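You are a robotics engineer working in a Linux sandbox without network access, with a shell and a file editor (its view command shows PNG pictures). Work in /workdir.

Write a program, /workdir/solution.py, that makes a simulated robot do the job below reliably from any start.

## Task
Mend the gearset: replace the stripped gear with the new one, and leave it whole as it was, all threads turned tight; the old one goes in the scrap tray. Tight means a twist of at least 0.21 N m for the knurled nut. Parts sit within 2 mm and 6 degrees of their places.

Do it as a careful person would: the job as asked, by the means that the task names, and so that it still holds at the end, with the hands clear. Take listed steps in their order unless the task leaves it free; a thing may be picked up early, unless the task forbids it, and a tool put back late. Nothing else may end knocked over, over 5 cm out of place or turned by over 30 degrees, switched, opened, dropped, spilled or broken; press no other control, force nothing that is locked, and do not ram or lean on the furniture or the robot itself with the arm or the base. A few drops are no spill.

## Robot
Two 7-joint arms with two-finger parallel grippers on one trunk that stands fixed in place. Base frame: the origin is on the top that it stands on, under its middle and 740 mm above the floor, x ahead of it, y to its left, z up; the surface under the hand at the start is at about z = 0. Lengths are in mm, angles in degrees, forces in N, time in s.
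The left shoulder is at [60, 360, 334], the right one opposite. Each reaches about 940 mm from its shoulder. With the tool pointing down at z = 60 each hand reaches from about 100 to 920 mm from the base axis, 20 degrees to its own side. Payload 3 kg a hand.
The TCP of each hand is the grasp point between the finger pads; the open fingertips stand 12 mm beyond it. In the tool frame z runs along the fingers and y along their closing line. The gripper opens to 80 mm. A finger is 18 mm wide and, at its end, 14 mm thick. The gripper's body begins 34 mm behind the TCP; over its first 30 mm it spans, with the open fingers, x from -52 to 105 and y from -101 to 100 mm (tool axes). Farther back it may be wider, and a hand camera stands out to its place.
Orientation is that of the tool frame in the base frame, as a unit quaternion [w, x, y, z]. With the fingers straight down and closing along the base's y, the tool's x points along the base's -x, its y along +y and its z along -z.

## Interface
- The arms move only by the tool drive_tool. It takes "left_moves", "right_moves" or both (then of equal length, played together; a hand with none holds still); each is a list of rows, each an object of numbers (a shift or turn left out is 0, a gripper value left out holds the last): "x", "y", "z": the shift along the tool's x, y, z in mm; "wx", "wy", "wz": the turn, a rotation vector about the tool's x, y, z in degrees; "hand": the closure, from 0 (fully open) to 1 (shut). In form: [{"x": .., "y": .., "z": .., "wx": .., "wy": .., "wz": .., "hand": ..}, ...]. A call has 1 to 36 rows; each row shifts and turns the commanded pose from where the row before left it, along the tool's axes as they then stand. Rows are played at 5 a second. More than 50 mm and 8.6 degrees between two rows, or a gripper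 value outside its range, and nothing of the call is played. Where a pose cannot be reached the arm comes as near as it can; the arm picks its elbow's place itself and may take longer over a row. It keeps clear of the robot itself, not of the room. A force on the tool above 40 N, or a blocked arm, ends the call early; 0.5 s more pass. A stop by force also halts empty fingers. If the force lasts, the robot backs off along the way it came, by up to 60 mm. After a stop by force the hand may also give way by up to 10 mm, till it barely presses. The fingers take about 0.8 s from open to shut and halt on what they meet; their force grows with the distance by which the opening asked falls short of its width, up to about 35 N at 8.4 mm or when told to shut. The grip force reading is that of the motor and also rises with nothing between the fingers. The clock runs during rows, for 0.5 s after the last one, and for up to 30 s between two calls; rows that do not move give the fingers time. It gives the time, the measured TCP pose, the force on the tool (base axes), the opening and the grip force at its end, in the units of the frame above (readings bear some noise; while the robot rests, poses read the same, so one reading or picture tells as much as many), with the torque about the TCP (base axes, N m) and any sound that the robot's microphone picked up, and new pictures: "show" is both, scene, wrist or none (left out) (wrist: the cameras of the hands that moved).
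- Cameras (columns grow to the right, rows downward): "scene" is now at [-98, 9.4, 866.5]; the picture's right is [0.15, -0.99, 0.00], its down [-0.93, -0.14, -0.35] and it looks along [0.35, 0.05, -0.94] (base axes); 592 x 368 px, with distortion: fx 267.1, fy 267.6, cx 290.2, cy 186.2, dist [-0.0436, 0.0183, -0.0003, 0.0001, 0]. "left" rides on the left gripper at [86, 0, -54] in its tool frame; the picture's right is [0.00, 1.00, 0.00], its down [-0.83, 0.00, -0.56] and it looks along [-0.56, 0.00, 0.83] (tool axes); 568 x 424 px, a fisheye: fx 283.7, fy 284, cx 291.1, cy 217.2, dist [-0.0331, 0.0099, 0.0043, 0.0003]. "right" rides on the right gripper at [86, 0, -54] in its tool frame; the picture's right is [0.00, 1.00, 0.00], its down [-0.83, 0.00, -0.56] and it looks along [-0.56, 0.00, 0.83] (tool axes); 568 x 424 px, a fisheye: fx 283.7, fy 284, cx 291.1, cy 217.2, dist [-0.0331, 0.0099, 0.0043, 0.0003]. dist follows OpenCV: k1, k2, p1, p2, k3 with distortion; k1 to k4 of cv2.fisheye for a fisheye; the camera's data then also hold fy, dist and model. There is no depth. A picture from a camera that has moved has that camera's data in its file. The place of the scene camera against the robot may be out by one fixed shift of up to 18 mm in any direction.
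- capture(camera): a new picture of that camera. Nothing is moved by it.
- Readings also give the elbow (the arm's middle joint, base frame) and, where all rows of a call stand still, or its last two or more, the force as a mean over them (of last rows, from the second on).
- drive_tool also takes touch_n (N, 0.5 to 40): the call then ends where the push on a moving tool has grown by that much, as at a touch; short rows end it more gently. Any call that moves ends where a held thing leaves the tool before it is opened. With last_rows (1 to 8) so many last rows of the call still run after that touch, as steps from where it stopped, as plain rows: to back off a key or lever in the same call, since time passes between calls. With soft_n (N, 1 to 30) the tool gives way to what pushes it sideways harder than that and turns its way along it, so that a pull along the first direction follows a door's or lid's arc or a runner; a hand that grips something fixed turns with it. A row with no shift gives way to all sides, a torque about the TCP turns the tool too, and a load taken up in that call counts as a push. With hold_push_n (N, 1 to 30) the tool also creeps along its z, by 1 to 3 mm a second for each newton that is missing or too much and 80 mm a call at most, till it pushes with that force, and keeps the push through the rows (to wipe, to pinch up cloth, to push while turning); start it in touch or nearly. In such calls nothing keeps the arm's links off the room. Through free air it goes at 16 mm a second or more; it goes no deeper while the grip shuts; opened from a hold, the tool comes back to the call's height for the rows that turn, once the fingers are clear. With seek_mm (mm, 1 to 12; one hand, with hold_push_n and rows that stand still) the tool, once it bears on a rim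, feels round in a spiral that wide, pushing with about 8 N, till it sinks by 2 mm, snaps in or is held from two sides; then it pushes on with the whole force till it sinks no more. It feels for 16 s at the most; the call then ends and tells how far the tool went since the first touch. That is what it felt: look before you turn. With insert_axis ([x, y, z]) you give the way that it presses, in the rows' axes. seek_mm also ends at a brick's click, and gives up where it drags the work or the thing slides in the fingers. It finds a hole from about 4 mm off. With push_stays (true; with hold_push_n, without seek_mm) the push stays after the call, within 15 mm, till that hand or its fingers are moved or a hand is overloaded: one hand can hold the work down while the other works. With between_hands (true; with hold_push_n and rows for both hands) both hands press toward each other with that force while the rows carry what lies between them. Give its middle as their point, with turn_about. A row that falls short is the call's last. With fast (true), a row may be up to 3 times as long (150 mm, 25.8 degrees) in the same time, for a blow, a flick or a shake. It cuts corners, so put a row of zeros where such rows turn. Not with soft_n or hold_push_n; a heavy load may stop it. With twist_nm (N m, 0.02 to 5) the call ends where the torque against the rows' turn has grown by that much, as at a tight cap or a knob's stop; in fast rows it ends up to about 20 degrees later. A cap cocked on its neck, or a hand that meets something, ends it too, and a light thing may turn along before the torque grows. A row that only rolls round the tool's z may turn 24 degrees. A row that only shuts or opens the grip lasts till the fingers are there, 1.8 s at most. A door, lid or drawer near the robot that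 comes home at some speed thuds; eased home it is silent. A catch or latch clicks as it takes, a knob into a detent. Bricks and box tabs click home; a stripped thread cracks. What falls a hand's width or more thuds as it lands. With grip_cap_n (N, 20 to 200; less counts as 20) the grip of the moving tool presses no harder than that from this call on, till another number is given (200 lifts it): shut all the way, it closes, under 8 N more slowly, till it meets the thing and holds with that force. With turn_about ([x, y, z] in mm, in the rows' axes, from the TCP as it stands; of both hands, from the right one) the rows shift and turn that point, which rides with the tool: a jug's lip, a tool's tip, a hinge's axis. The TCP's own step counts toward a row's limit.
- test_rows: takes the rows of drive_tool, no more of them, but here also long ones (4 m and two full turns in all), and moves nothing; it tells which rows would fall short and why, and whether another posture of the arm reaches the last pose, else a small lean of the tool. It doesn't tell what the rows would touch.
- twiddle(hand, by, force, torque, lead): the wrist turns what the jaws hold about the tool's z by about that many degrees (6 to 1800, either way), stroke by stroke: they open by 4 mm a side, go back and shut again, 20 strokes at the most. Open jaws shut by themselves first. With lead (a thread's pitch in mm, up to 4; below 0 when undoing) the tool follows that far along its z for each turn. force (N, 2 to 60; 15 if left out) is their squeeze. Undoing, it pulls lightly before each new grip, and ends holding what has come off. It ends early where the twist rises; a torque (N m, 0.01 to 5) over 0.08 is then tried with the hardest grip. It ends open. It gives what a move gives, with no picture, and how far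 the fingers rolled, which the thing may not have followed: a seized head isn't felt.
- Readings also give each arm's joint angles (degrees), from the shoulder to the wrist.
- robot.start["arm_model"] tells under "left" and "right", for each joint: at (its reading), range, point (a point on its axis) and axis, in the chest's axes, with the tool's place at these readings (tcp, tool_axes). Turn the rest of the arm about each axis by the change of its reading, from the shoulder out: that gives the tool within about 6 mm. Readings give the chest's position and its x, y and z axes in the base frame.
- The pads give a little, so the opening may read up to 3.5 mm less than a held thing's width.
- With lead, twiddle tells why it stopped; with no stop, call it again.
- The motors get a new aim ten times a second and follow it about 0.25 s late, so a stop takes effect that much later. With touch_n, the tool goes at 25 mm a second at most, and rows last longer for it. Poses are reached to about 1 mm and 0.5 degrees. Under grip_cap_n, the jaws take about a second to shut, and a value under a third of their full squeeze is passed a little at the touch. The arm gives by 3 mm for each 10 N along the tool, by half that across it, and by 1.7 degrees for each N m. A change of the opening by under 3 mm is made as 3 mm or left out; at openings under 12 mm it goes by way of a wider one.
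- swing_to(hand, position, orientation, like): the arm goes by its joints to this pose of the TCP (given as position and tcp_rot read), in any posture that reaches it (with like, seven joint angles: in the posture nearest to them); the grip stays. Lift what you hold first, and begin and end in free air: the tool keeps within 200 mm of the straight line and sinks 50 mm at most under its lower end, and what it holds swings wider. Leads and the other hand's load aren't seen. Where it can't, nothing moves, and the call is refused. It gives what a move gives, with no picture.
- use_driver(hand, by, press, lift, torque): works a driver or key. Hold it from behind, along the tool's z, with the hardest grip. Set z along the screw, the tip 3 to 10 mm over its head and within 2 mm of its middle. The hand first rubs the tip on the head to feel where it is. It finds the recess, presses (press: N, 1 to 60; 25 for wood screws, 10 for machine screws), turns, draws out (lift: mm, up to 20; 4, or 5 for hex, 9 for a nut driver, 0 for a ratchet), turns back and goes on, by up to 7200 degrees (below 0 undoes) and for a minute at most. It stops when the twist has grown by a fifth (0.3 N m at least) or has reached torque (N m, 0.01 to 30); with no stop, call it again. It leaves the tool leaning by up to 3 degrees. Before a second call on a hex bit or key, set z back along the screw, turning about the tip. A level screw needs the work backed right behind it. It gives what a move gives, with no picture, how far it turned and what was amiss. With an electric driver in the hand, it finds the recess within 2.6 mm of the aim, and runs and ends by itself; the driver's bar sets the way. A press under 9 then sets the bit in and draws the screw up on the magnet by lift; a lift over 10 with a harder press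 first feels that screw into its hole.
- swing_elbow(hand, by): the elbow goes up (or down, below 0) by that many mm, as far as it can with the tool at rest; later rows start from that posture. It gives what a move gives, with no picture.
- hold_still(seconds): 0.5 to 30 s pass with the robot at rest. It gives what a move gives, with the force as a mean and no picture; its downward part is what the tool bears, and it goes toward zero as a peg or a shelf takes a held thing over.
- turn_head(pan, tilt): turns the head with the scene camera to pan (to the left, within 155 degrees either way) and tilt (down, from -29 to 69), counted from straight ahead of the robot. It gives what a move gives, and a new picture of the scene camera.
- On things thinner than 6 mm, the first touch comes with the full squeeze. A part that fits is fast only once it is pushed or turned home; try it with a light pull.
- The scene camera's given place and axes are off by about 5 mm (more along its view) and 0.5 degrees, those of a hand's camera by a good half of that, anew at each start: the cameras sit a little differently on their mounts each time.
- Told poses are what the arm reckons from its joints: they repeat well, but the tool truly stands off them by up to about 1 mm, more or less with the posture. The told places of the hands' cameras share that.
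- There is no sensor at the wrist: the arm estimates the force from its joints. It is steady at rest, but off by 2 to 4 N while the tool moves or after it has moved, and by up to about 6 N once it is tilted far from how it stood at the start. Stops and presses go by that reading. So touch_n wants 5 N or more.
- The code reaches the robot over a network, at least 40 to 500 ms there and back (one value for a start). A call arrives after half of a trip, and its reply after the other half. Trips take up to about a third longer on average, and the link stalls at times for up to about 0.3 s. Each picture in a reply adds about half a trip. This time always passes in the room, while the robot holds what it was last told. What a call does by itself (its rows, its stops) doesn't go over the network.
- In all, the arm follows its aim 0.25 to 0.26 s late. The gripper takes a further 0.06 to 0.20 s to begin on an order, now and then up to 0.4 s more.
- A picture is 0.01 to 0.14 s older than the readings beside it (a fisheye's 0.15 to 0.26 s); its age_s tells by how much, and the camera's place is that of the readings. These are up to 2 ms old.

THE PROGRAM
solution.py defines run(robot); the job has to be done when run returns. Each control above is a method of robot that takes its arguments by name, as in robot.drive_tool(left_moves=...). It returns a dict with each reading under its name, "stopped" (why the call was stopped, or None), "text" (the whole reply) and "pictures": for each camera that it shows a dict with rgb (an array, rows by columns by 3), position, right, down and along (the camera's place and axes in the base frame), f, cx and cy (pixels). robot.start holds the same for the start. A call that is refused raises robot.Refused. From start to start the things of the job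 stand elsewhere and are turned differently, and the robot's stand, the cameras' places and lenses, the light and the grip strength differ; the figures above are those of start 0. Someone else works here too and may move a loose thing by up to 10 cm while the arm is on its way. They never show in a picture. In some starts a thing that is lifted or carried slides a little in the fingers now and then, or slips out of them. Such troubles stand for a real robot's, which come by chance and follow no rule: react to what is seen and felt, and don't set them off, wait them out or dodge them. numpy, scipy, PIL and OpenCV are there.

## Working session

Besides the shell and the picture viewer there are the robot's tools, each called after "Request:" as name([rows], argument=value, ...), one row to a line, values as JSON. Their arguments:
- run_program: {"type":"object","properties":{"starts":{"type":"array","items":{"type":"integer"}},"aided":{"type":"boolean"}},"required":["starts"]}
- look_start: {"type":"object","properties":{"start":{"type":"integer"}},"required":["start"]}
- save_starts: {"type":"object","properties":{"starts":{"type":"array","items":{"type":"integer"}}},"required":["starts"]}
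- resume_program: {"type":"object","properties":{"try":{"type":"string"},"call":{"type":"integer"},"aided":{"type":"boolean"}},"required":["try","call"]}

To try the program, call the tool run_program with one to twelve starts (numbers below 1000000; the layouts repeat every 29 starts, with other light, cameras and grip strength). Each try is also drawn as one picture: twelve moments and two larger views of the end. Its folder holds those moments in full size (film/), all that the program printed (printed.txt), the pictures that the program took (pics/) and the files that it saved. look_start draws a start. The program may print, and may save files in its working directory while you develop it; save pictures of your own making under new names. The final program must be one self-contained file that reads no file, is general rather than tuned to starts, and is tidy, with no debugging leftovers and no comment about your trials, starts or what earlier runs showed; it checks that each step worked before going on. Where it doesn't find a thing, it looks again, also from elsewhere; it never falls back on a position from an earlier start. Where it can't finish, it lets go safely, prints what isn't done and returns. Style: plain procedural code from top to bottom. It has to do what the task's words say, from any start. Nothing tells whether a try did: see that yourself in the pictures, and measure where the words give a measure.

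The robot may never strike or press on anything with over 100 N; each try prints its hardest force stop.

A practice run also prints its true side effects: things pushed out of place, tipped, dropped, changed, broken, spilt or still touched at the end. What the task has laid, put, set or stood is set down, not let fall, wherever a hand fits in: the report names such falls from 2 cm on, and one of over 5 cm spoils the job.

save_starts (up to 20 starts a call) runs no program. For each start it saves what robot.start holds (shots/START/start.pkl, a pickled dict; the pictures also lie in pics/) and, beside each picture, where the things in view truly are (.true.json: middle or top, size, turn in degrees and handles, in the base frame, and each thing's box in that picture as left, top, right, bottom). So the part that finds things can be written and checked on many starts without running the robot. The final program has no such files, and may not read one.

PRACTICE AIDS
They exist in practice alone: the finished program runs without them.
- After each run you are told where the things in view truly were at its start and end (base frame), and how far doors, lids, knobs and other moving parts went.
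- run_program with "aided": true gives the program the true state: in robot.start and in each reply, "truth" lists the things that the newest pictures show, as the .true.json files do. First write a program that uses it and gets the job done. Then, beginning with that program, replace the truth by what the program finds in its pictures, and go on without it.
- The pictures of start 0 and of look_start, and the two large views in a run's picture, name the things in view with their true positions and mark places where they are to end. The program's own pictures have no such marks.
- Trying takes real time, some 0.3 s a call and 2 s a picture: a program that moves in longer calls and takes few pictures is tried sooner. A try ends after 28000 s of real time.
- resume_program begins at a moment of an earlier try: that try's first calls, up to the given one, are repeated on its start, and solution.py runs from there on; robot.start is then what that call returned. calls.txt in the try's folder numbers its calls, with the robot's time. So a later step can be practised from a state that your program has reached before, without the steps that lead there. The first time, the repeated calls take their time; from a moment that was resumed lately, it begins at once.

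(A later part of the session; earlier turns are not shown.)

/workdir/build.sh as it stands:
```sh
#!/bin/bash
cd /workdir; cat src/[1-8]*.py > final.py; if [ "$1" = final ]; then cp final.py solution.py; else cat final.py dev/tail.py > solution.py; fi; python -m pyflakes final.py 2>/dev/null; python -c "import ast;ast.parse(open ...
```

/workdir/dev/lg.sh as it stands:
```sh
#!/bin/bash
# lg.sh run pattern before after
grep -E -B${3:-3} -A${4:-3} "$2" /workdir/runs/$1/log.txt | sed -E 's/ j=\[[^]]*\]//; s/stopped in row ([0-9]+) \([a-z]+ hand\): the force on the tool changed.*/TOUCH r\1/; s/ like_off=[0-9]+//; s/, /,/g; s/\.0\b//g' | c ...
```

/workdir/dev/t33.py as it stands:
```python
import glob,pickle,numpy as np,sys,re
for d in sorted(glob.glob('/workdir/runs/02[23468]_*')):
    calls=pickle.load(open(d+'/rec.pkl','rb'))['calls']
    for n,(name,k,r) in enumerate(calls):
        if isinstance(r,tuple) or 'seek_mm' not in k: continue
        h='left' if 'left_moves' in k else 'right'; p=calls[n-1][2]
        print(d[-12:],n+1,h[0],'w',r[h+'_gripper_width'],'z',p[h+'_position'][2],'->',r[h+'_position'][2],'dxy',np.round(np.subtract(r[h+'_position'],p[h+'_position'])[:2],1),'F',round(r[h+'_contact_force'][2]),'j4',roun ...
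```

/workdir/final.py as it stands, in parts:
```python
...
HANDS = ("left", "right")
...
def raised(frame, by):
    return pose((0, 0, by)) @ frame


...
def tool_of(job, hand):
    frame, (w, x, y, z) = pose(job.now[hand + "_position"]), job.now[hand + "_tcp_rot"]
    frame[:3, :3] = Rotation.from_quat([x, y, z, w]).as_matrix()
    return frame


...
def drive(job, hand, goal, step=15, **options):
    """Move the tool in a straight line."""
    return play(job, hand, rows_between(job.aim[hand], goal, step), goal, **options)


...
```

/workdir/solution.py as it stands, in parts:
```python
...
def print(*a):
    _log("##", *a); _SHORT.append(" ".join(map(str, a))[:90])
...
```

Request:
run_program(starts=[134,135,136,137,138,139,140,141,142,143,144,145])

```text
start 134: the program ran to its end; ended at 790 s after 344 calls; force stops 0; side effects: none; picture: runs/029_start134/film.png
truly, at the start (base frame, mm): new gear middle [257.0, -165.0, 7.0], turned -42.0 degrees; planet gear middle [263.0, -21.0, 72.0], turned -90.0 degrees; planet gear middle [263.0, 41.0, 72.0], turned -90.0 degrees; retainer plate middle [236.0, 10.0, 87.0], turned -90.0 degrees; spacer sleeve middle [245.0, 10.0, 103.0], turned -90.0 degrees; knurled nut middle [245.0, 10.0, 117.0], turned -90.0 degrees; stripped gear middle [209.0, 10.0, 72.0], turned -90.0 degrees; scrap top [118.0, 161.0, 4.0], turned -71.0 degrees; lid middle [690.0, 370.0, 153.0], turned -90.0 degrees; gear leaflet middle [519.0, -79.0, 133.0], turned -101.0 degrees; lubricant can middle [690.0, 370.0, 81.0], turned -90.0 degrees; yellow parts bin middle [620.0, -460.0, 63.0], turned -87.0 degrees
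truly, at the end (base frame, mm): new gear middle [209.0, 10.0, 72.0], turned -150.0 degrees; planet gear middle [263.0, -21.0, 72.0], turned -90.0 degrees; planet gear middle [263.0, 41.0, 72.0], turned -90.0 degrees; retainer plate middle [236.0, 10.0, 87.0], turned -90.0 degrees; spacer sleeve middle [245.0, 10.0, 103.0], turned -115.0 degrees; knurled nut middle [245.0, 10.0, 117.0], turned 72.0 degrees; stripped gear middle [118.0, 161.0, 11.0], turned 135.0 degrees; scrap top [118.0, 161.0, 4.0], turned -71.0 degrees; lid middle [690.0, 370.0, 153.0], turned -90.0 degrees; lubricant can middle [690.0, 370.0, 81.0], turned -90.0 degrees; yellow parts bin middle [620.0, -460.0, 63.0], turned -87.0 degrees
Setback: the sleeve slipped from the fingers | The gearset is mended. cpu 75

start 135: the program ran to its end; ended at 770 s after 318 calls; force stops 0; side effects: none; picture: runs/029_start135/film.png
truly, at the start (base frame, mm): new gear middle [365.0, -45.0, 7.0], turned -161.0 degrees; planet gear middle [263.0, -71.0, 72.0], turned -90.0 degrees; planet gear middle [263.0, -8.0, 72.0], turned -90.0 degrees; retainer plate middle [236.0, -40.0, 87.0], turned -90.0 degrees; spacer sleeve middle [245.0, -40.0, 103.0], turned -90.0 degrees; knurled nut middle [245.0, -40.0, 117.0], turned -90.0 degrees; stripped gear middle [209.0, -40.0, 72.0], turned -90.0 degrees; scrap top [282.0, 183.0, 4.0], turned -110.0 degrees; lid middle [690.0, 320.0, 153.0], turned -90.0 degrees; gear leaflet middle [538.0, 60.0, 133.0], turned -89.0 degrees; lubricant can middle [690.0, 320.0, 81.0], turned -90.0 degrees
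truly, at the end (base frame, mm): new gear middle [209.0, -40.0, 72.0], turned -135.0 degrees; planet gear middle [263.0, -71.0, 72.0], turned -90.0 degrees; planet gear middle [263.0, -8.0, 72.0], turned -90.0 degrees; retainer plate middle [236.0, -40.0, 87.0], turned -90.0 degrees; spacer sleeve middle [245.0, -40.0, 103.0], turned -135.0 degrees; knurled nut middle [245.0, -40.0, 117.0], turned -123.0 degrees; stripped gear middle [290.0, 178.0, 11.0], turned -135.0 degrees; scrap top [282.0, 183.0, 4.0], turned -110.0 degrees; lid middle [690.0, 320.0, 153.0], turned -90.0 degrees; lubricant can middle [690.0, 320.0, 81.0], turned -90.0 degrees; yellow parts bin middle [620.0, -510.0, 63.0], turned -87.0 degrees
The gearset is mended. cpu 63

start 136: the program ran to its end; ended at 744 s after 321 calls; force stops 0; side effects: none; picture: runs/029_start136/film.png
truly, at the start (base frame, mm): new gear middle [294.0, -178.0, 7.0], turned -54.0 degrees; planet gear middle [263.0, -21.0, 72.0], turned -90.0 degrees; planet gear middle [263.0, 41.0, 72.0], turned -90.0 degrees; retainer plate middle [236.0, 10.0, 87.0], turned -90.0 degrees; knurled nut middle [245.0, 10.0, 117.0], turned -90.0 degrees; stripped gear middle [209.0, 10.0, 72.0], turned -90.0 degrees; scrap top [114.0, 176.0, 4.0], turned -73.0 degrees; gear leaflet middle [523.0, -82.0, 133.0], turned -99.0 degrees; lid middle [690.0, 370.0, 153.0], turned -90.0 degrees; lubricant can middle [690.0, 370.0, 81.0], turned -90.0 degrees; yellow parts bin middle [620.0, -460.0, 63.0], turned -87.0 degrees
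truly, at the end (base frame, mm): new gear middle [209.0, 10.0, 72.0], turned -165.0 degrees; planet gear middle [263.0, -21.0, 72.0], turned -90.0 degrees; planet gear middle [263.0, 41.0, 72.0], turned -90.0 degrees; retainer plate middle [236.0, 10.0, 87.0], turned -91.0 degrees; spacer sleeve middle [245.0, 10.0, 103.0], turned -121.0 degrees; knurled nut middle [245.0, 10.0, 117.0], turned -111.0 degrees; stripped gear middle [115.0, 177.0, 11.0], turned -120.0 degrees; scrap top [114.0, 177.0, 4.0], turned -73.0 degrees; lid middle [690.0, 370.0, 153.0], turned -90.0 degrees; lubricant can middle [690.0, 370.0, 81.0], turned -90.0 degrees; yellow parts bin middle [620.0, -460.0, 63.0], turned -87.0 degrees
The gearset is mended. cpu 62

start 137: the program ran to its end; ended at 932 s after 368 calls; force stops 0; side effects: none; picture: runs/029_start137/film.png
truly, at the start (base frame, mm): new gear middle [218.0, -360.0, 7.0], turned 59.0 degrees; planet gear middle [213.0, -171.0, 72.0], turned -90.0 degrees; planet gear middle [213.0, -108.0, 72.0], turned -90.0 degrees; retainer plate middle [186.0, -140.0, 87.0], turned -90.0 degrees; spacer sleeve middle [195.0, -140.0, 103.0], turned -90.0 degrees; knurled nut middle [195.0, -140.0, 117.0], turned -90.0 degrees; stripped gear middle [159.0, -140.0, 72.0], turned -90.0 degrees; scrap top [144.0, 40.0, 4.0], turned -76.0 degrees; gear leaflet middle [405.0, -103.0, 133.0], turned -99.0 degrees; lid middle [640.0, 220.0, 153.0], turned -90.0 degrees; enamel mug middle [185.0, -510.0, 40.0], turned -177.0 degrees; yellow parts bin middle [570.0, -610.0, 63.0], turned -87.0 degrees; lubricant can middle [640.0, 220.0, 81.0], turned -90.0 degrees
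truly, at the end (base frame, mm): new gear middle [159.0, -140.0, 72.0], turned 60.0 degrees; planet gear middle [213.0, -171.0, 72.0], turned -90.0 degrees; planet gear middle [213.0, -108.0, 72.0], turned -90.0 degrees; retainer plate middle [186.0, -140.0, 87.0], turned -90.0 degrees; spacer sleeve middle [195.0, -140.0, 103.0], turned -119.0 degrees; knurled nut middle [195.0, -140.0, 117.0], turned 100.0 degrees; stripped gear middle [145.0, 39.0, 11.0], turned -45.0 degrees; scrap top [144.0, 40.0, 4.0], turned -76.0 degrees; lid middle [640.0, 220.0, 153.0], turned -90.0 degrees; lubricant can middle [640.0, 220.0, 81.0], turned -90.0 degrees
The gearset is mended. cpu 93

start 138: the program ran to its end; ended at 683 s after 318 calls; force stops 0; side effects: none; picture: runs/029_start138/film.png
truly, at the start (base frame, mm): new gear middle [113.0, -135.0, 7.0], turned 135.0 degrees; planet gear middle [263.0, -71.0, 72.0], turned -90.0 degrees; planet gear middle [263.0, -8.0, 72.0], turned -90.0 degrees; retainer plate middle [236.0, -40.0, 87.0], turned -90.0 degrees; spacer sleeve middle [245.0, -40.0, 103.0], turned -90.0 degrees; knurled nut middle [245.0, -40.0, 117.0], turned -90.0 degrees; stripped gear middle [209.0, -40.0, 72.0], turned -90.0 degrees; scrap top [255.0, 160.0, 4.0], turned -88.0 degrees; gear leaflet middle [528.0, -170.0, 133.0], turned -76.0 degrees; lid middle [690.0, 320.0, 153.0], turned -90.0 degrees; lubricant can middle [690.0, 320.0, 81.0], turned -90.0 degrees; yellow parts bin middle [620.0, -510.0, 63.0], turned -87.0 degrees; enamel mug middle [235.0, -410.0, 40.0], turned -177.0 degrees
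truly, at the end (base frame, mm): new gear middle [208.0, -40.0, 72.0], turned 60.0 degrees; planet gear middle [263.0, -71.0, 72.0], turned -90.0 degrees; planet gear middle [263.0, -8.0, 72.0], turned -90.0 degrees; retainer plate middle [236.0, -40.0, 87.0], turned -90.0 degrees; spacer sleeve middle [245.0, -40.0, 103.0], turned 179.0 degrees; knurled nut middle [245.0, -40.0, 117.0], turned -124.0 degrees; stripped gear middle [259.0, 157.0, 11.0], turned 60.0 degrees; scrap top [255.0, 160.0, 4.0], turned -88.0 degrees; lid middle [690.0, 320.0, 153.0], turned -90.0 degrees; gear leaflet middle [528.0, -170.0, 133.0], turned -76.0 degrees; lubricant can middle [690.0, 320.0, 81.0], turned -90.0 degrees; yellow parts bin middle [620.0, -510.0, 63.0], turned -87.0 degrees
The gearset is mended. cpu 65

start 139: the program ran to its end; ended at 675 s after 321 calls; force stops 0; side effects: none; picture: runs/029_start139/film.png
truly, at the start (base frame, mm): new gear middle [354.0, -166.0, 7.0], turned 14.0 degrees; planet gear middle [263.0, -121.0, 72.0], turned -90.0 degrees; planet gear middle [263.0, -59.0, 72.0], turned -90.0 degrees; retainer plate middle [236.0, -90.0, 87.0], turned -90.0 degrees; knurled nut middle [245.0, -90.0, 117.0], turned -90.0 degrees; stripped gear middle [209.0, -90.0, 72.0], turned -90.0 degrees; scrap top [330.0, 117.0, 4.0], turned -90.0 degrees; lid middle [690.0, 270.0, 153.0], turned -90.0 degrees; gear leaflet middle [554.0, -138.0, 133.0], turned -105.0 degrees; lubricant can middle [690.0, 270.0, 81.0], turned -90.0 degrees; yellow parts bin middle [620.0, -560.0, 63.0], turned -87.0 degrees
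truly, at the end (base frame, mm): new gear middle [209.0, -90.0, 72.0], turned 60.0 degrees; planet gear middle [263.0, -121.0, 72.0], turned -90.0 degrees; planet gear middle [263.0, -59.0, 72.0], turned -90.0 degrees; retainer plate middle [236.0, -90.0, 87.0], turned -91.0 degrees; spacer sleeve middle [245.0, -90.0, 103.0], turned -112.0 degrees; knurled nut middle [245.0, -90.0, 117.0], turned -80.0 degrees; stripped gear middle [333.0, 117.0, 11.0], turned -60.0 degrees; scrap top [330.0, 117.0, 4.0], turned -90.0 degrees; lid middle [690.0, 270.0, 153.0], turned -90.0 degrees; lubricant can middle [690.0, 270.0, 81.0], turned -90.0 degrees; gear leaflet middle [554.0, -138.0, 133.0], turned -105.0 degrees
The gearset is mended. cpu 61

start 140: the program ran to its end; ended at 686 s after 325 calls; force stops 0; side effects: none; picture: runs/029_start140/film.png
truly, at the start (base frame, mm): new gear middle [130.0, -161.0, 7.0], turned -157.0 degrees; planet gear middle [263.0, -71.0, 72.0], turned -90.0 degrees; planet gear middle [263.0, -9.0, 72.0], turned -90.0 degrees; retainer plate middle [236.0, -40.0, 87.0], turned -90.0 degrees; spacer sleeve middle [245.0, -40.0, 103.0], turned -90.0 degrees; knurled nut middle [245.0, -40.0, 117.0], turned -90.0 degrees; stripped gear middle [209.0, -40.0, 72.0], turned -90.0 degrees; scrap top [199.0, 169.0, 4.0], turned -100.0 degrees; lid middle [690.0, 320.0, 153.0], turned -90.0 degrees; lubricant can middle [690.0, 320.0, 81.0], turned -90.0 degrees; gear leaflet middle [434.0, -51.0, 133.0], turned -92.0 degrees; yellow parts bin middle [620.0, -510.0, 63.0], turned -87.0 degrees; enamel mug middle [235.0, -410.0, 40.0], turned -177.0 degrees
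truly, at the end (base frame, mm): new gear middle [209.0, -40.0, 72.0], turned 120.0 degrees; planet gear middle [263.0, -71.0, 72.0], turned -90.0 degrees; planet gear middle [263.0, -9.0, 72.0], turned -90.0 degrees; retainer plate middle [236.0, -40.0, 87.0], turned -90.0 degrees; spacer sleeve middle [245.0, -40.0, 103.0], turned 149.0 degrees; knurled nut middle [245.0, -40.0, 117.0], turned -66.0 degrees; stripped gear middle [196.0, 169.0, 11.0], turned -105.0 degrees; scrap top [199.0, 169.0, 4.0], turned -100.0 degrees; lid middle [690.0, 320.0, 153.0], turned -90.0 degrees; lubricant can middle [690.0, 320.0, 81.0], turned -90.0 degrees; yellow parts bin middle [620.0, -510.0, 63.0], turned -87.0 degrees
The gearset is mended. cpu 73

start 141: the program ran to its end; ended at 720 s after 320 calls; force stops 0; side effects: none; picture: runs/029_start141/film.png
truly, at the start (base frame, mm): new gear middle [235.0, -222.0, 7.0], turned 105.0 degrees; planet gear middle [263.0, -71.0, 72.0], turned -90.0 degrees; planet gear middle [263.0, -9.0, 72.0], turned -90.0 degrees; retainer plate middle [236.0, -40.0, 87.0], turned -90.0 degrees; spacer sleeve middle [245.0, -40.0, 103.0], turned -90.0 degrees; knurled nut middle [245.0, -40.0, 117.0], turned -90.0 degrees; stripped gear middle [209.0, -40.0, 72.0], turned -90.0 degrees; scrap top [190.0, 191.0, 4.0], turned -56.0 degrees; gear leaflet middle [475.0, -61.0, 133.0], turned -76.0 degrees; lid middle [690.0, 320.0, 153.0], turned -90.0 degrees; lubricant can middle [690.0, 320.0, 81.0], turned -90.0 degrees; yellow parts bin middle [620.0, -510.0, 63.0], turned -87.0 degrees; enamel mug middle [235.0, -410.0, 40.0], turned -177.0 degrees
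truly, at the end (base frame, mm): new gear middle [209.0, -40.0, 72.0], turned 15.0 degrees; planet gear middle [263.0, -71.0, 72.0], turned -90.0 degrees; planet gear middle [263.0, -9.0, 72.0], turned -90.0 degrees; retainer plate middle [236.0, -40.0, 87.0], turned -90.0 degrees; spacer sleeve middle [245.0, -40.0, 103.0], turned -60.0 degrees; knurled nut middle [245.0, -40.0, 117.0], turned -35.0 degrees; stripped gear middle [190.0, 191.0, 11.0], turned 150.0 degrees; scrap top [190.0, 191.0, 4.0], turned -56.0 degrees; lid middle [690.0, 320.0, 153.0], turned -90.0 degrees; lubricant can middle [690.0, 320.0, 81.0], turned -90.0 degrees; yellow parts bin middle [620.0, -510.0, 63.0], turned -87.0 degrees
The gearset is mended. cpu 61

start 142: the program ran to its end; ended at 722 s after 348 calls; force stops 0; side effects: none; picture: runs/029_start142/film.png
truly, at the start (base frame, mm): new gear middle [325.0, -280.0, 7.0], turned -14.0 degrees; planet gear middle [263.0, -171.0, 72.0], turned -90.0 degrees; planet gear middle [263.0, -108.0, 72.0], turned -90.0 degrees; retainer plate middle [236.0, -140.0, 87.0], turned -90.0 degrees; spacer sleeve middle [245.0, -140.0, 103.0], turned -90.0 degrees; knurled nut middle [245.0, -140.0, 117.0], turned -90.0 degrees; stripped gear middle [209.0, -140.0, 72.0], turned -90.0 degrees; scrap top [272.0, 78.0, 4.0], turned -80.0 degrees; lid middle [690.0, 220.0, 153.0], turned -90.0 degrees; enamel mug middle [235.0, -510.0, 40.0], turned -177.0 degrees; gear leaflet middle [511.0, -202.0, 133.0], turned -92.0 degrees; lubricant can middle [690.0, 220.0, 81.0], turned -90.0 degrees
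truly, at the end (base frame, mm): new gear middle [209.0, -140.0, 72.0], turned 15.0 degrees; planet gear middle [263.0, -171.0, 72.0], turned -90.0 degrees; planet gear middle [263.0, -108.0, 72.0], turned -90.0 degrees; retainer plate middle [236.0, -140.0, 87.0], turned -90.0 degrees; spacer sleeve middle [245.0, -140.0, 103.0], turned -120.0 degrees; knurled nut middle [245.0, -140.0, 117.0], turned 42.0 degrees; stripped gear middle [273.0, 79.0, 11.0], turned -60.0 degrees; scrap top [272.0, 78.0, 4.0], turned -80.0 degrees; lid middle [690.0, 220.0, 153.0], turned -90.0 degrees; gear leaflet middle [511.0, -202.0, 133.0], turned -92.0 degrees
Setback: the nut slipped from the fingers | The gearset is mended. cpu 79

start 143: the program ran to its end; ended at 675 s after 328 calls; force stops 0; side effects: none; picture: runs/029_start143/film.png
truly, at the start (base frame, mm): new gear middle [270.0, -182.0, 7.0], turned -115.0 degrees; planet gear middle [263.0, -71.0, 72.0], turned -90.0 degrees; planet gear middle [263.0, -9.0, 72.0], turned -90.0 degrees; retainer plate middle [236.0, -40.0, 87.0], turned -90.0 degrees; spacer sleeve middle [245.0, -40.0, 103.0], turned -90.0 degrees; knurled nut middle [245.0, -40.0, 117.0], turned -90.0 degrees; stripped gear middle [209.0, -40.0, 72.0], turned -90.0 degrees; scrap top [140.0, 96.0, 4.0], turned -107.0 degrees; lid middle [690.0, 320.0, 153.0], turned -90.0 degrees; lubricant can middle [690.0, 320.0, 81.0], turned -90.0 degrees; gear leaflet middle [562.0, 26.0, 133.0], turned -90.0 degrees; yellow parts bin middle [620.0, -510.0, 63.0], turned -87.0 degrees; enamel mug middle [235.0, -410.0, 40.0], turned -177.0 degrees
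truly, at the end (base frame, mm): new gear middle [209.0, -40.0, 72.0], turned 120.0 degrees; planet gear middle [263.0, -71.0, 72.0], turned -90.0 degrees; planet gear middle [263.0, -9.0, 72.0], turned -90.0 degrees; retainer plate middle [236.0, -40.0, 87.0], turned -90.0 degrees; spacer sleeve middle [245.0, -40.0, 103.0], turned -106.0 degrees; knurled nut middle [245.0, -40.0, 117.0], turned 111.0 degrees; stripped gear middle [146.0, 92.0, 11.0], turned 45.0 degrees; scrap top [140.0, 96.0, 4.0], turned -107.0 degrees; lid middle [690.0, 320.0, 153.0], turned -90.0 degrees; lubricant can middle [690.0, 320.0, 81.0], turned -90.0 degrees; yellow parts bin middle [620.0, -510.0, 63.0], turned -87.0 degrees
The gearset is mended. cpu 64

start 144: the program ran to its end; ended at 779 s after 347 calls; force stops 0; side effects: none; picture: runs/029_start144/film.png
truly, at the start (base frame, mm): new gear middle [240.0, -208.0, 7.0], turned -98.0 degrees; planet gear middle [263.0, -71.0, 72.0], turned -90.0 degrees; planet gear middle [263.0, -9.0, 72.0], turned -90.0 degrees; retainer plate middle [236.0, -40.0, 87.0], turned -90.0 degrees; spacer sleeve middle [245.0, -40.0, 103.0], turned -90.0 degrees; knurled nut middle [245.0, -40.0, 117.0], turned -90.0 degrees; stripped gear middle [209.0, -40.0, 72.0], turned -90.0 degrees; scrap top [135.0, 122.0, 4.0], turned -103.0 degrees; lid middle [690.0, 320.0, 153.0], turned -90.0 degrees; lubricant can middle [690.0, 320.0, 81.0], turned -90.0 degrees; gear leaflet middle [525.0, -67.0, 133.0], turned -73.0 degrees; enamel mug middle [235.0, -410.0, 40.0], turned -177.0 degrees; yellow parts bin middle [620.0, -510.0, 63.0], turned -87.0 degrees
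truly, at the end (base frame, mm): new gear middle [209.0, -40.0, 72.0], turned 150.0 degrees; planet gear middle [263.0, -71.0, 72.0], turned -90.0 degrees; planet gear middle [263.0, -9.0, 72.0], turned -90.0 degrees; retainer plate middle [236.0, -40.0, 87.0], turned -90.0 degrees; spacer sleeve middle [245.0, -40.0, 103.0], turned -149.0 degrees; knurled nut middle [245.0, -40.0, 117.0], turned -35.0 degrees; stripped gear middle [133.0, 123.0, 11.0], turned -75.0 degrees; scrap top [135.0, 122.0, 4.0], turned -103.0 degrees; lid middle [690.0, 320.0, 153.0], turned -90.0 degrees; lubricant can middle [690.0, 320.0, 81.0], turned -90.0 degrees; yellow parts bin middle [620.0, -510.0, 63.0], turned -87.0 degrees
Setback: the fingers did not close on the retainer | The gearset is mended. cpu 97

start 145: the program ran to its end; ended at 674 s after 320 calls; force stops 1, the hardest at 40 N; side effects: none; picture: runs/029_start145/film.png
truly, at the start (base frame, mm): new gear middle [113.0, -166.0, 7.0], turned -23.0 degrees; planet gear middle [263.0, 29.0, 72.0], turned -90.0 degrees; planet gear middle [263.0, 91.0, 72.0], turned -90.0 degrees; retainer plate middle [236.0, 60.0, 87.0], turned -90.0 degrees; spacer sleeve middle [245.0, 60.0, 103.0], turned -90.0 degrees; knurled nut middle [245.0, 60.0, 117.0], turned -90.0 degrees; stripped gear middle [209.0, 60.0, 72.0], turned -90.0 degrees; scrap top [267.0, 249.0, 4.0], turned -62.0 degrees; gear leaflet middle [560.0, 32.0, 133.0], turned -98.0 degrees; lid middle [690.0, 420.0, 153.0], turned -90.0 degrees; scrap tray middle [267.0, 249.0, 14.0], turned -62.0 degrees; lubricant can middle [690.0, 420.0, 81.0], turned -90.0 degrees; yellow parts bin middle [620.0, -410.0, 63.0], turned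 -87.0 degrees
truly, at the end (base frame, mm): new gear middle [209.0, 60.0, 72.0], turned -120.0 degrees; planet gear middle [263.0, 29.0, 72.0], turned -90.0 degrees; planet gear middle [263.0, 91.0, 72.0], turned -90.0 degrees; retainer plate middle [250.0, 52.0, 87.0], turned 30.0 degrees; spacer sleeve middle [245.0, 60.0, 103.0], turned -61.0 degrees; knurled nut middle [245.0, 60.0, 117.0], turned -122.0 degrees; stripped gear middle [270.0, 251.0, 11.0], turned -90.0 degrees; scrap top [267.0, 249.0, 4.0], turned -62.0 degrees; lid middle [690.0, 420.0, 153.0], turned -90.0 degrees; lubricant can middle [690.0, 420.0, 81.0], turned -90.0 degrees; yellow parts bin middle [620.0, -410.0, 63.0], turned -87.0 degrees
The gearset is mended. cpu 61
```

```bash
cd /workdir && sed -i 's/02\[23468\]/029/' dev/t33.py; python dev/t33.py; dev/lg.sh 029_start145 "passed its limit" 8 3 170;  dev/lg.sh 029_start144 "## Setback" 9 0 130; for d in runs/029_*; do grep -c "measure_hold" $d/log.txt; done | tr '\n' ' '
```

```text
029_start137 262 l w 50.4 z 97.3 -> 78.4 dxy [-0.1  0.4] F 3 j4 135 dt 4 it sank and bears again, or is held from two sides; the comm
029_start145 214 l w 50.6 z 97.1 -> 76.7 dxy [-0.2  0.3] F 1 j4 167 dt 9 the force on the tool passed its limit at 40 N (the readings
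210 drive l t=371 p=[208.2,60.1,154.9] w=50.6 F=[1,-2,2] {'show': 'wrist'} 
   > measure_hold new gear m=0.31 [-0.2,-0.2,13.6] axis [0.1,-0.1] world [208.1,60.2,141.3] yaw -89.8 tilt 0.2 true None
   > register [244.4,59.5,-0.5] yaw -0.2 tilt 0.1 m=0.71
   > tooth_phase 0.1
   > tooth_phase -0.5
211 drive l t=372 p=[208.2,60.1,154.9] w=50.6 F=[1,-2,2]  
212 drive l t=375 p=[208.4,59.1,105.3] w=50.6 F=[0,0,0] {'touch_n': 10} 
213 drive l t=377 p=[208.7,59.6,97.1] w=50.6 F=[1,-1,0] {'touch_n': 8} TOUCH r6
214 drive l t=386 p=[208.5,59.9,76.7] w=50.6 F=[1,-2,1] {'hold_push_n': 10,'seek_mm': 3,'insert_axis': [-0.0038585916140608688,-0.0022591754009786435,0.9999900036486686]}
215 drive l t=387 p=[208.7,59.9,78.6] w=50.6 F=[1,-1,-0]  
216 drive l t=388 p=[208.7,59.9,78.6] w=57.6 F=[1,-1,0]  
217 drive l t=390 p=[209.7,60.3,154.7] w=57.6 F=[0,-1,-0]  
225 drive l t=433 p=[339.8,-270.2,77] w=45.6 F=[0,-0,1] {'show': 'wrist'} 
   > best_fit retainer m=0.76 [339.2,-270.4,-0.3] yaw 5.1 tilt 0.1 true None
   > best_fit retainer m=0.76 [339.2,-270.4,-0.3] yaw 5.2 tilt 0.1 true None
226 drive l t=434 p=[339.2,-269.7,76.7] w=45.6 F=[1,0,2]  
227 drive l t=436 p=[339.5,-270.2,41.9] w=45.6 F=[-0,1,1] {'touch_n': 15} 
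228 drive l t=438 p=[338.6,-270.6,15.8] w=45.6 F=[2,-0,0] {'touch_n': 10} 
229 drive l t=440 p=[338.7,-270.6,15.9] w=0 F=[2,-0,0]  
230 drive l t=441 p=[338.7,-270.5,15.8] w=44.8 F=[2,-0,0]  
231 drive l t=443 p=[338.9,-270.2,76.1] w=44.8 F=[1,0,-1]  
## Setback: the fingers did not close on the retainer
4 4 4 4 4 4 4 4 4 4 4 4 
```

```bash
cd /workdir && cp final.py solution.py && cat >> solution.py <<'E'


def run(robot):
    job = SimpleNamespace(robot=robot, now=robot.start, held={})
    job.aim = {h: tool_of(job, h) for h in HANDS}
    start = job.aim["left"]
    for n in (6, 10, 7, 10, 6, 8):
        t = job.now["time_s"]
        r = robot.drive_tool(left_moves=[{"x": 0}] * 3, hold_push_n=n, seek_mm=3, insert_axis=(-start[2, :3]).tolist())
        job.now = r; job.aim["left"] = tool_of(job, "left")
        print(n, r["left_position"], round(r["time_s"] - t), (r["stopped"] or "")[30:90])
        drive(job, "left", raised(start, 4), 5)
        drive(job, "left", raised(start, -1), 2, touch_n=8)
E
grep -n "^213 " runs/029_start145/calls.txt
```

```text
213:213 376.6 s drive_tool
```

Request:
resume_program(try="029_start145", call=213)

```text
start 145: the program ran to its end; ended at 421 s after 18 calls; force stops 6, the hardest at 42 N; side effects: gs gear is still touched; picture: runs/030_start145/film.png
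truly, at the start (base frame, mm): new gear middle [113.0, -166.0, 7.0], turned -23.0 degrees; planet gear middle [263.0, 29.0, 72.0], turned -90.0 degrees; planet gear middle [263.0, 91.0, 72.0], turned -90.0 degrees; retainer plate middle [236.0, 60.0, 87.0], turned -90.0 degrees; spacer sleeve middle [245.0, 60.0, 103.0], turned -90.0 degrees; knurled nut middle [245.0, 60.0, 117.0], turned -90.0 degrees; stripped gear middle [209.0, 60.0, 72.0], turned -90.0 degrees; scrap top [267.0, 249.0, 4.0], turned -62.0 degrees; gear leaflet middle [560.0, 32.0, 133.0], turned -98.0 degrees; lid middle [690.0, 420.0, 153.0], turned -90.0 degrees; scrap tray middle [267.0, 249.0, 14.0], turned -62.0 degrees; lubricant can middle [690.0, 420.0, 81.0], turned -90.0 degrees; yellow parts bin middle [620.0, -410.0, 63.0], turned -87.0 degrees
truly, at the end (base frame, mm): new gear middle [209.0, 60.0, 92.0], turned -120.0 degrees; planet gear middle [263.0, 29.0, 72.0], turned -90.0 degrees; planet gear middle [263.0, 91.0, 72.0], turned -90.0 degrees; retainer plate middle [372.0, 86.0, 8.0], turned -60.0 degrees; spacer sleeve middle [359.0, 171.0, 8.0], turned -61.0 degrees; knurled nut middle [340.0, -70.0, 7.0], turned -116.0 degrees; stripped gear middle [270.0, 251.0, 11.0], turned -90.0 degrees; scrap top [267.0, 249.0, 4.0], turned -62.0 degrees; scrap tray middle [267.0, 249.0, 14.0], turned -62.0 degrees; gear leaflet middle [560.0, 32.0, 133.0], turned -98.0 degrees; enamel mug middle [235.0, -310.0, 40.0], turned -177.0 degrees; yellow parts bin middle [620.0, -410.0, 63.0], turned -87.0 degrees
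6 [208.8, 60.0, 76.5] 13 the force on the tool passed its limit at 42 N (the readings
10 [209.1, 59.8, 76.4] 3 the force on the tool passed its limit at 40 N (the readings
7 [209.1, 59.6, 76.4] 3 the force on the tool passed its limit at 40 N (the readings
10 [208.8, 59.8, 76.7] 2 the force on the tool passed its limit at 40 N (the readings
6 [209.2, 59.7, 76.8] 3 the force on the tool passed its limit at 40 N (the readings
8 [209.0, 59.6, 76.5] 3 the force on the tool passed its limit at 40 N (the readings
```

```bash
cd /workdir && ./build.sh final && cmp final.py solution.py && awk 'length>120' solution.py | wc -l; grep -n "#" solution.py | grep -v "# -----" | cut -c1-150; grep -n "open(\|pickle\|print(\|truth\|import " solution.py | cut -c1-140
```

```text
1954 final.py
0
20:# A part's frame lies in the middle of its lower face. radius: where it is gripped; grip: the
21:# TCP's height over that face; seat: the height of that face in the gearset; peg: the top of
22:# the shaft or pin that it goes on; turn: the angle by which its shape repeats.
30:SIDED = (NUT, RETAINER)  # these have a right way up
32:PITCH, THREAD = 1.75, 10.5  # of the nut: its way for each turn, and its whole way on the thread
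34:TORQUE = 0.35  # N m; the nut counts as tight from 0.21 on
36:REST = np.array([0.0, -20, 0, 112, 0, 100, 0])  # the joint angles of an idle arm
113:# A shape has edges (rows of point and tangent), drums whose outline depends on the view,
114:# convex solids that hide things (rows of planes), patches (points of a known colour) and
115:# a halo (a colour that is not to be seen round it).
226:ROUGH = {**SHAPES, NEW: gear_shape(NEW, False)}  # for poses that are hardly known: teeth would mislead the fit
1350:PLAY, SEAT_PLAY = 18, 7  # by how much the fingers are wider than a part that they take, or leave in its seat
1857:    costs = 30 * (seat_turns(job, name) != 0) * (name == RETAINER)  # each arm back on its own pin
1858:    points = np.minimum(hand_points(width_of(job, hand) + PLAY), (np.inf, np.inf, 10.7))  # the tips may come close
7:from contextlib import suppress
8:from types import SimpleNamespace
10:import cv2
11:import numpy as np
12:from scipy import ndimage
13:from scipy.sparse.csgraph import dijkstra
14:from scipy.spatial.transform import Rotation
696:def footprint(frame, half_x, half_y):
708:            cells = footprint(frame, max(size) / 2 + CELL, min(size) / 2 + CELL)
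723:    heights[footprint(pose((-60, 0, 0)), 95, 25)] = 2000
734:    job.room[footprint(frame, half_x + 22, half_y + 22) & (job.room < (TALL if name == MOTOR else 110))] = 0
735:    job.room[footprint(frame, 0.9 * half_x, 0.9 * half_y) & (job.room <= TALL)] = 0
1913:            print("Setback:", trouble)
1949:        print("The gearset is mended.")
1951:        print(f"Stopped, as {trouble}. Not done:", ", ".join(f"{verb} the {name}" for verb, name, _, _ in job.steps))
```

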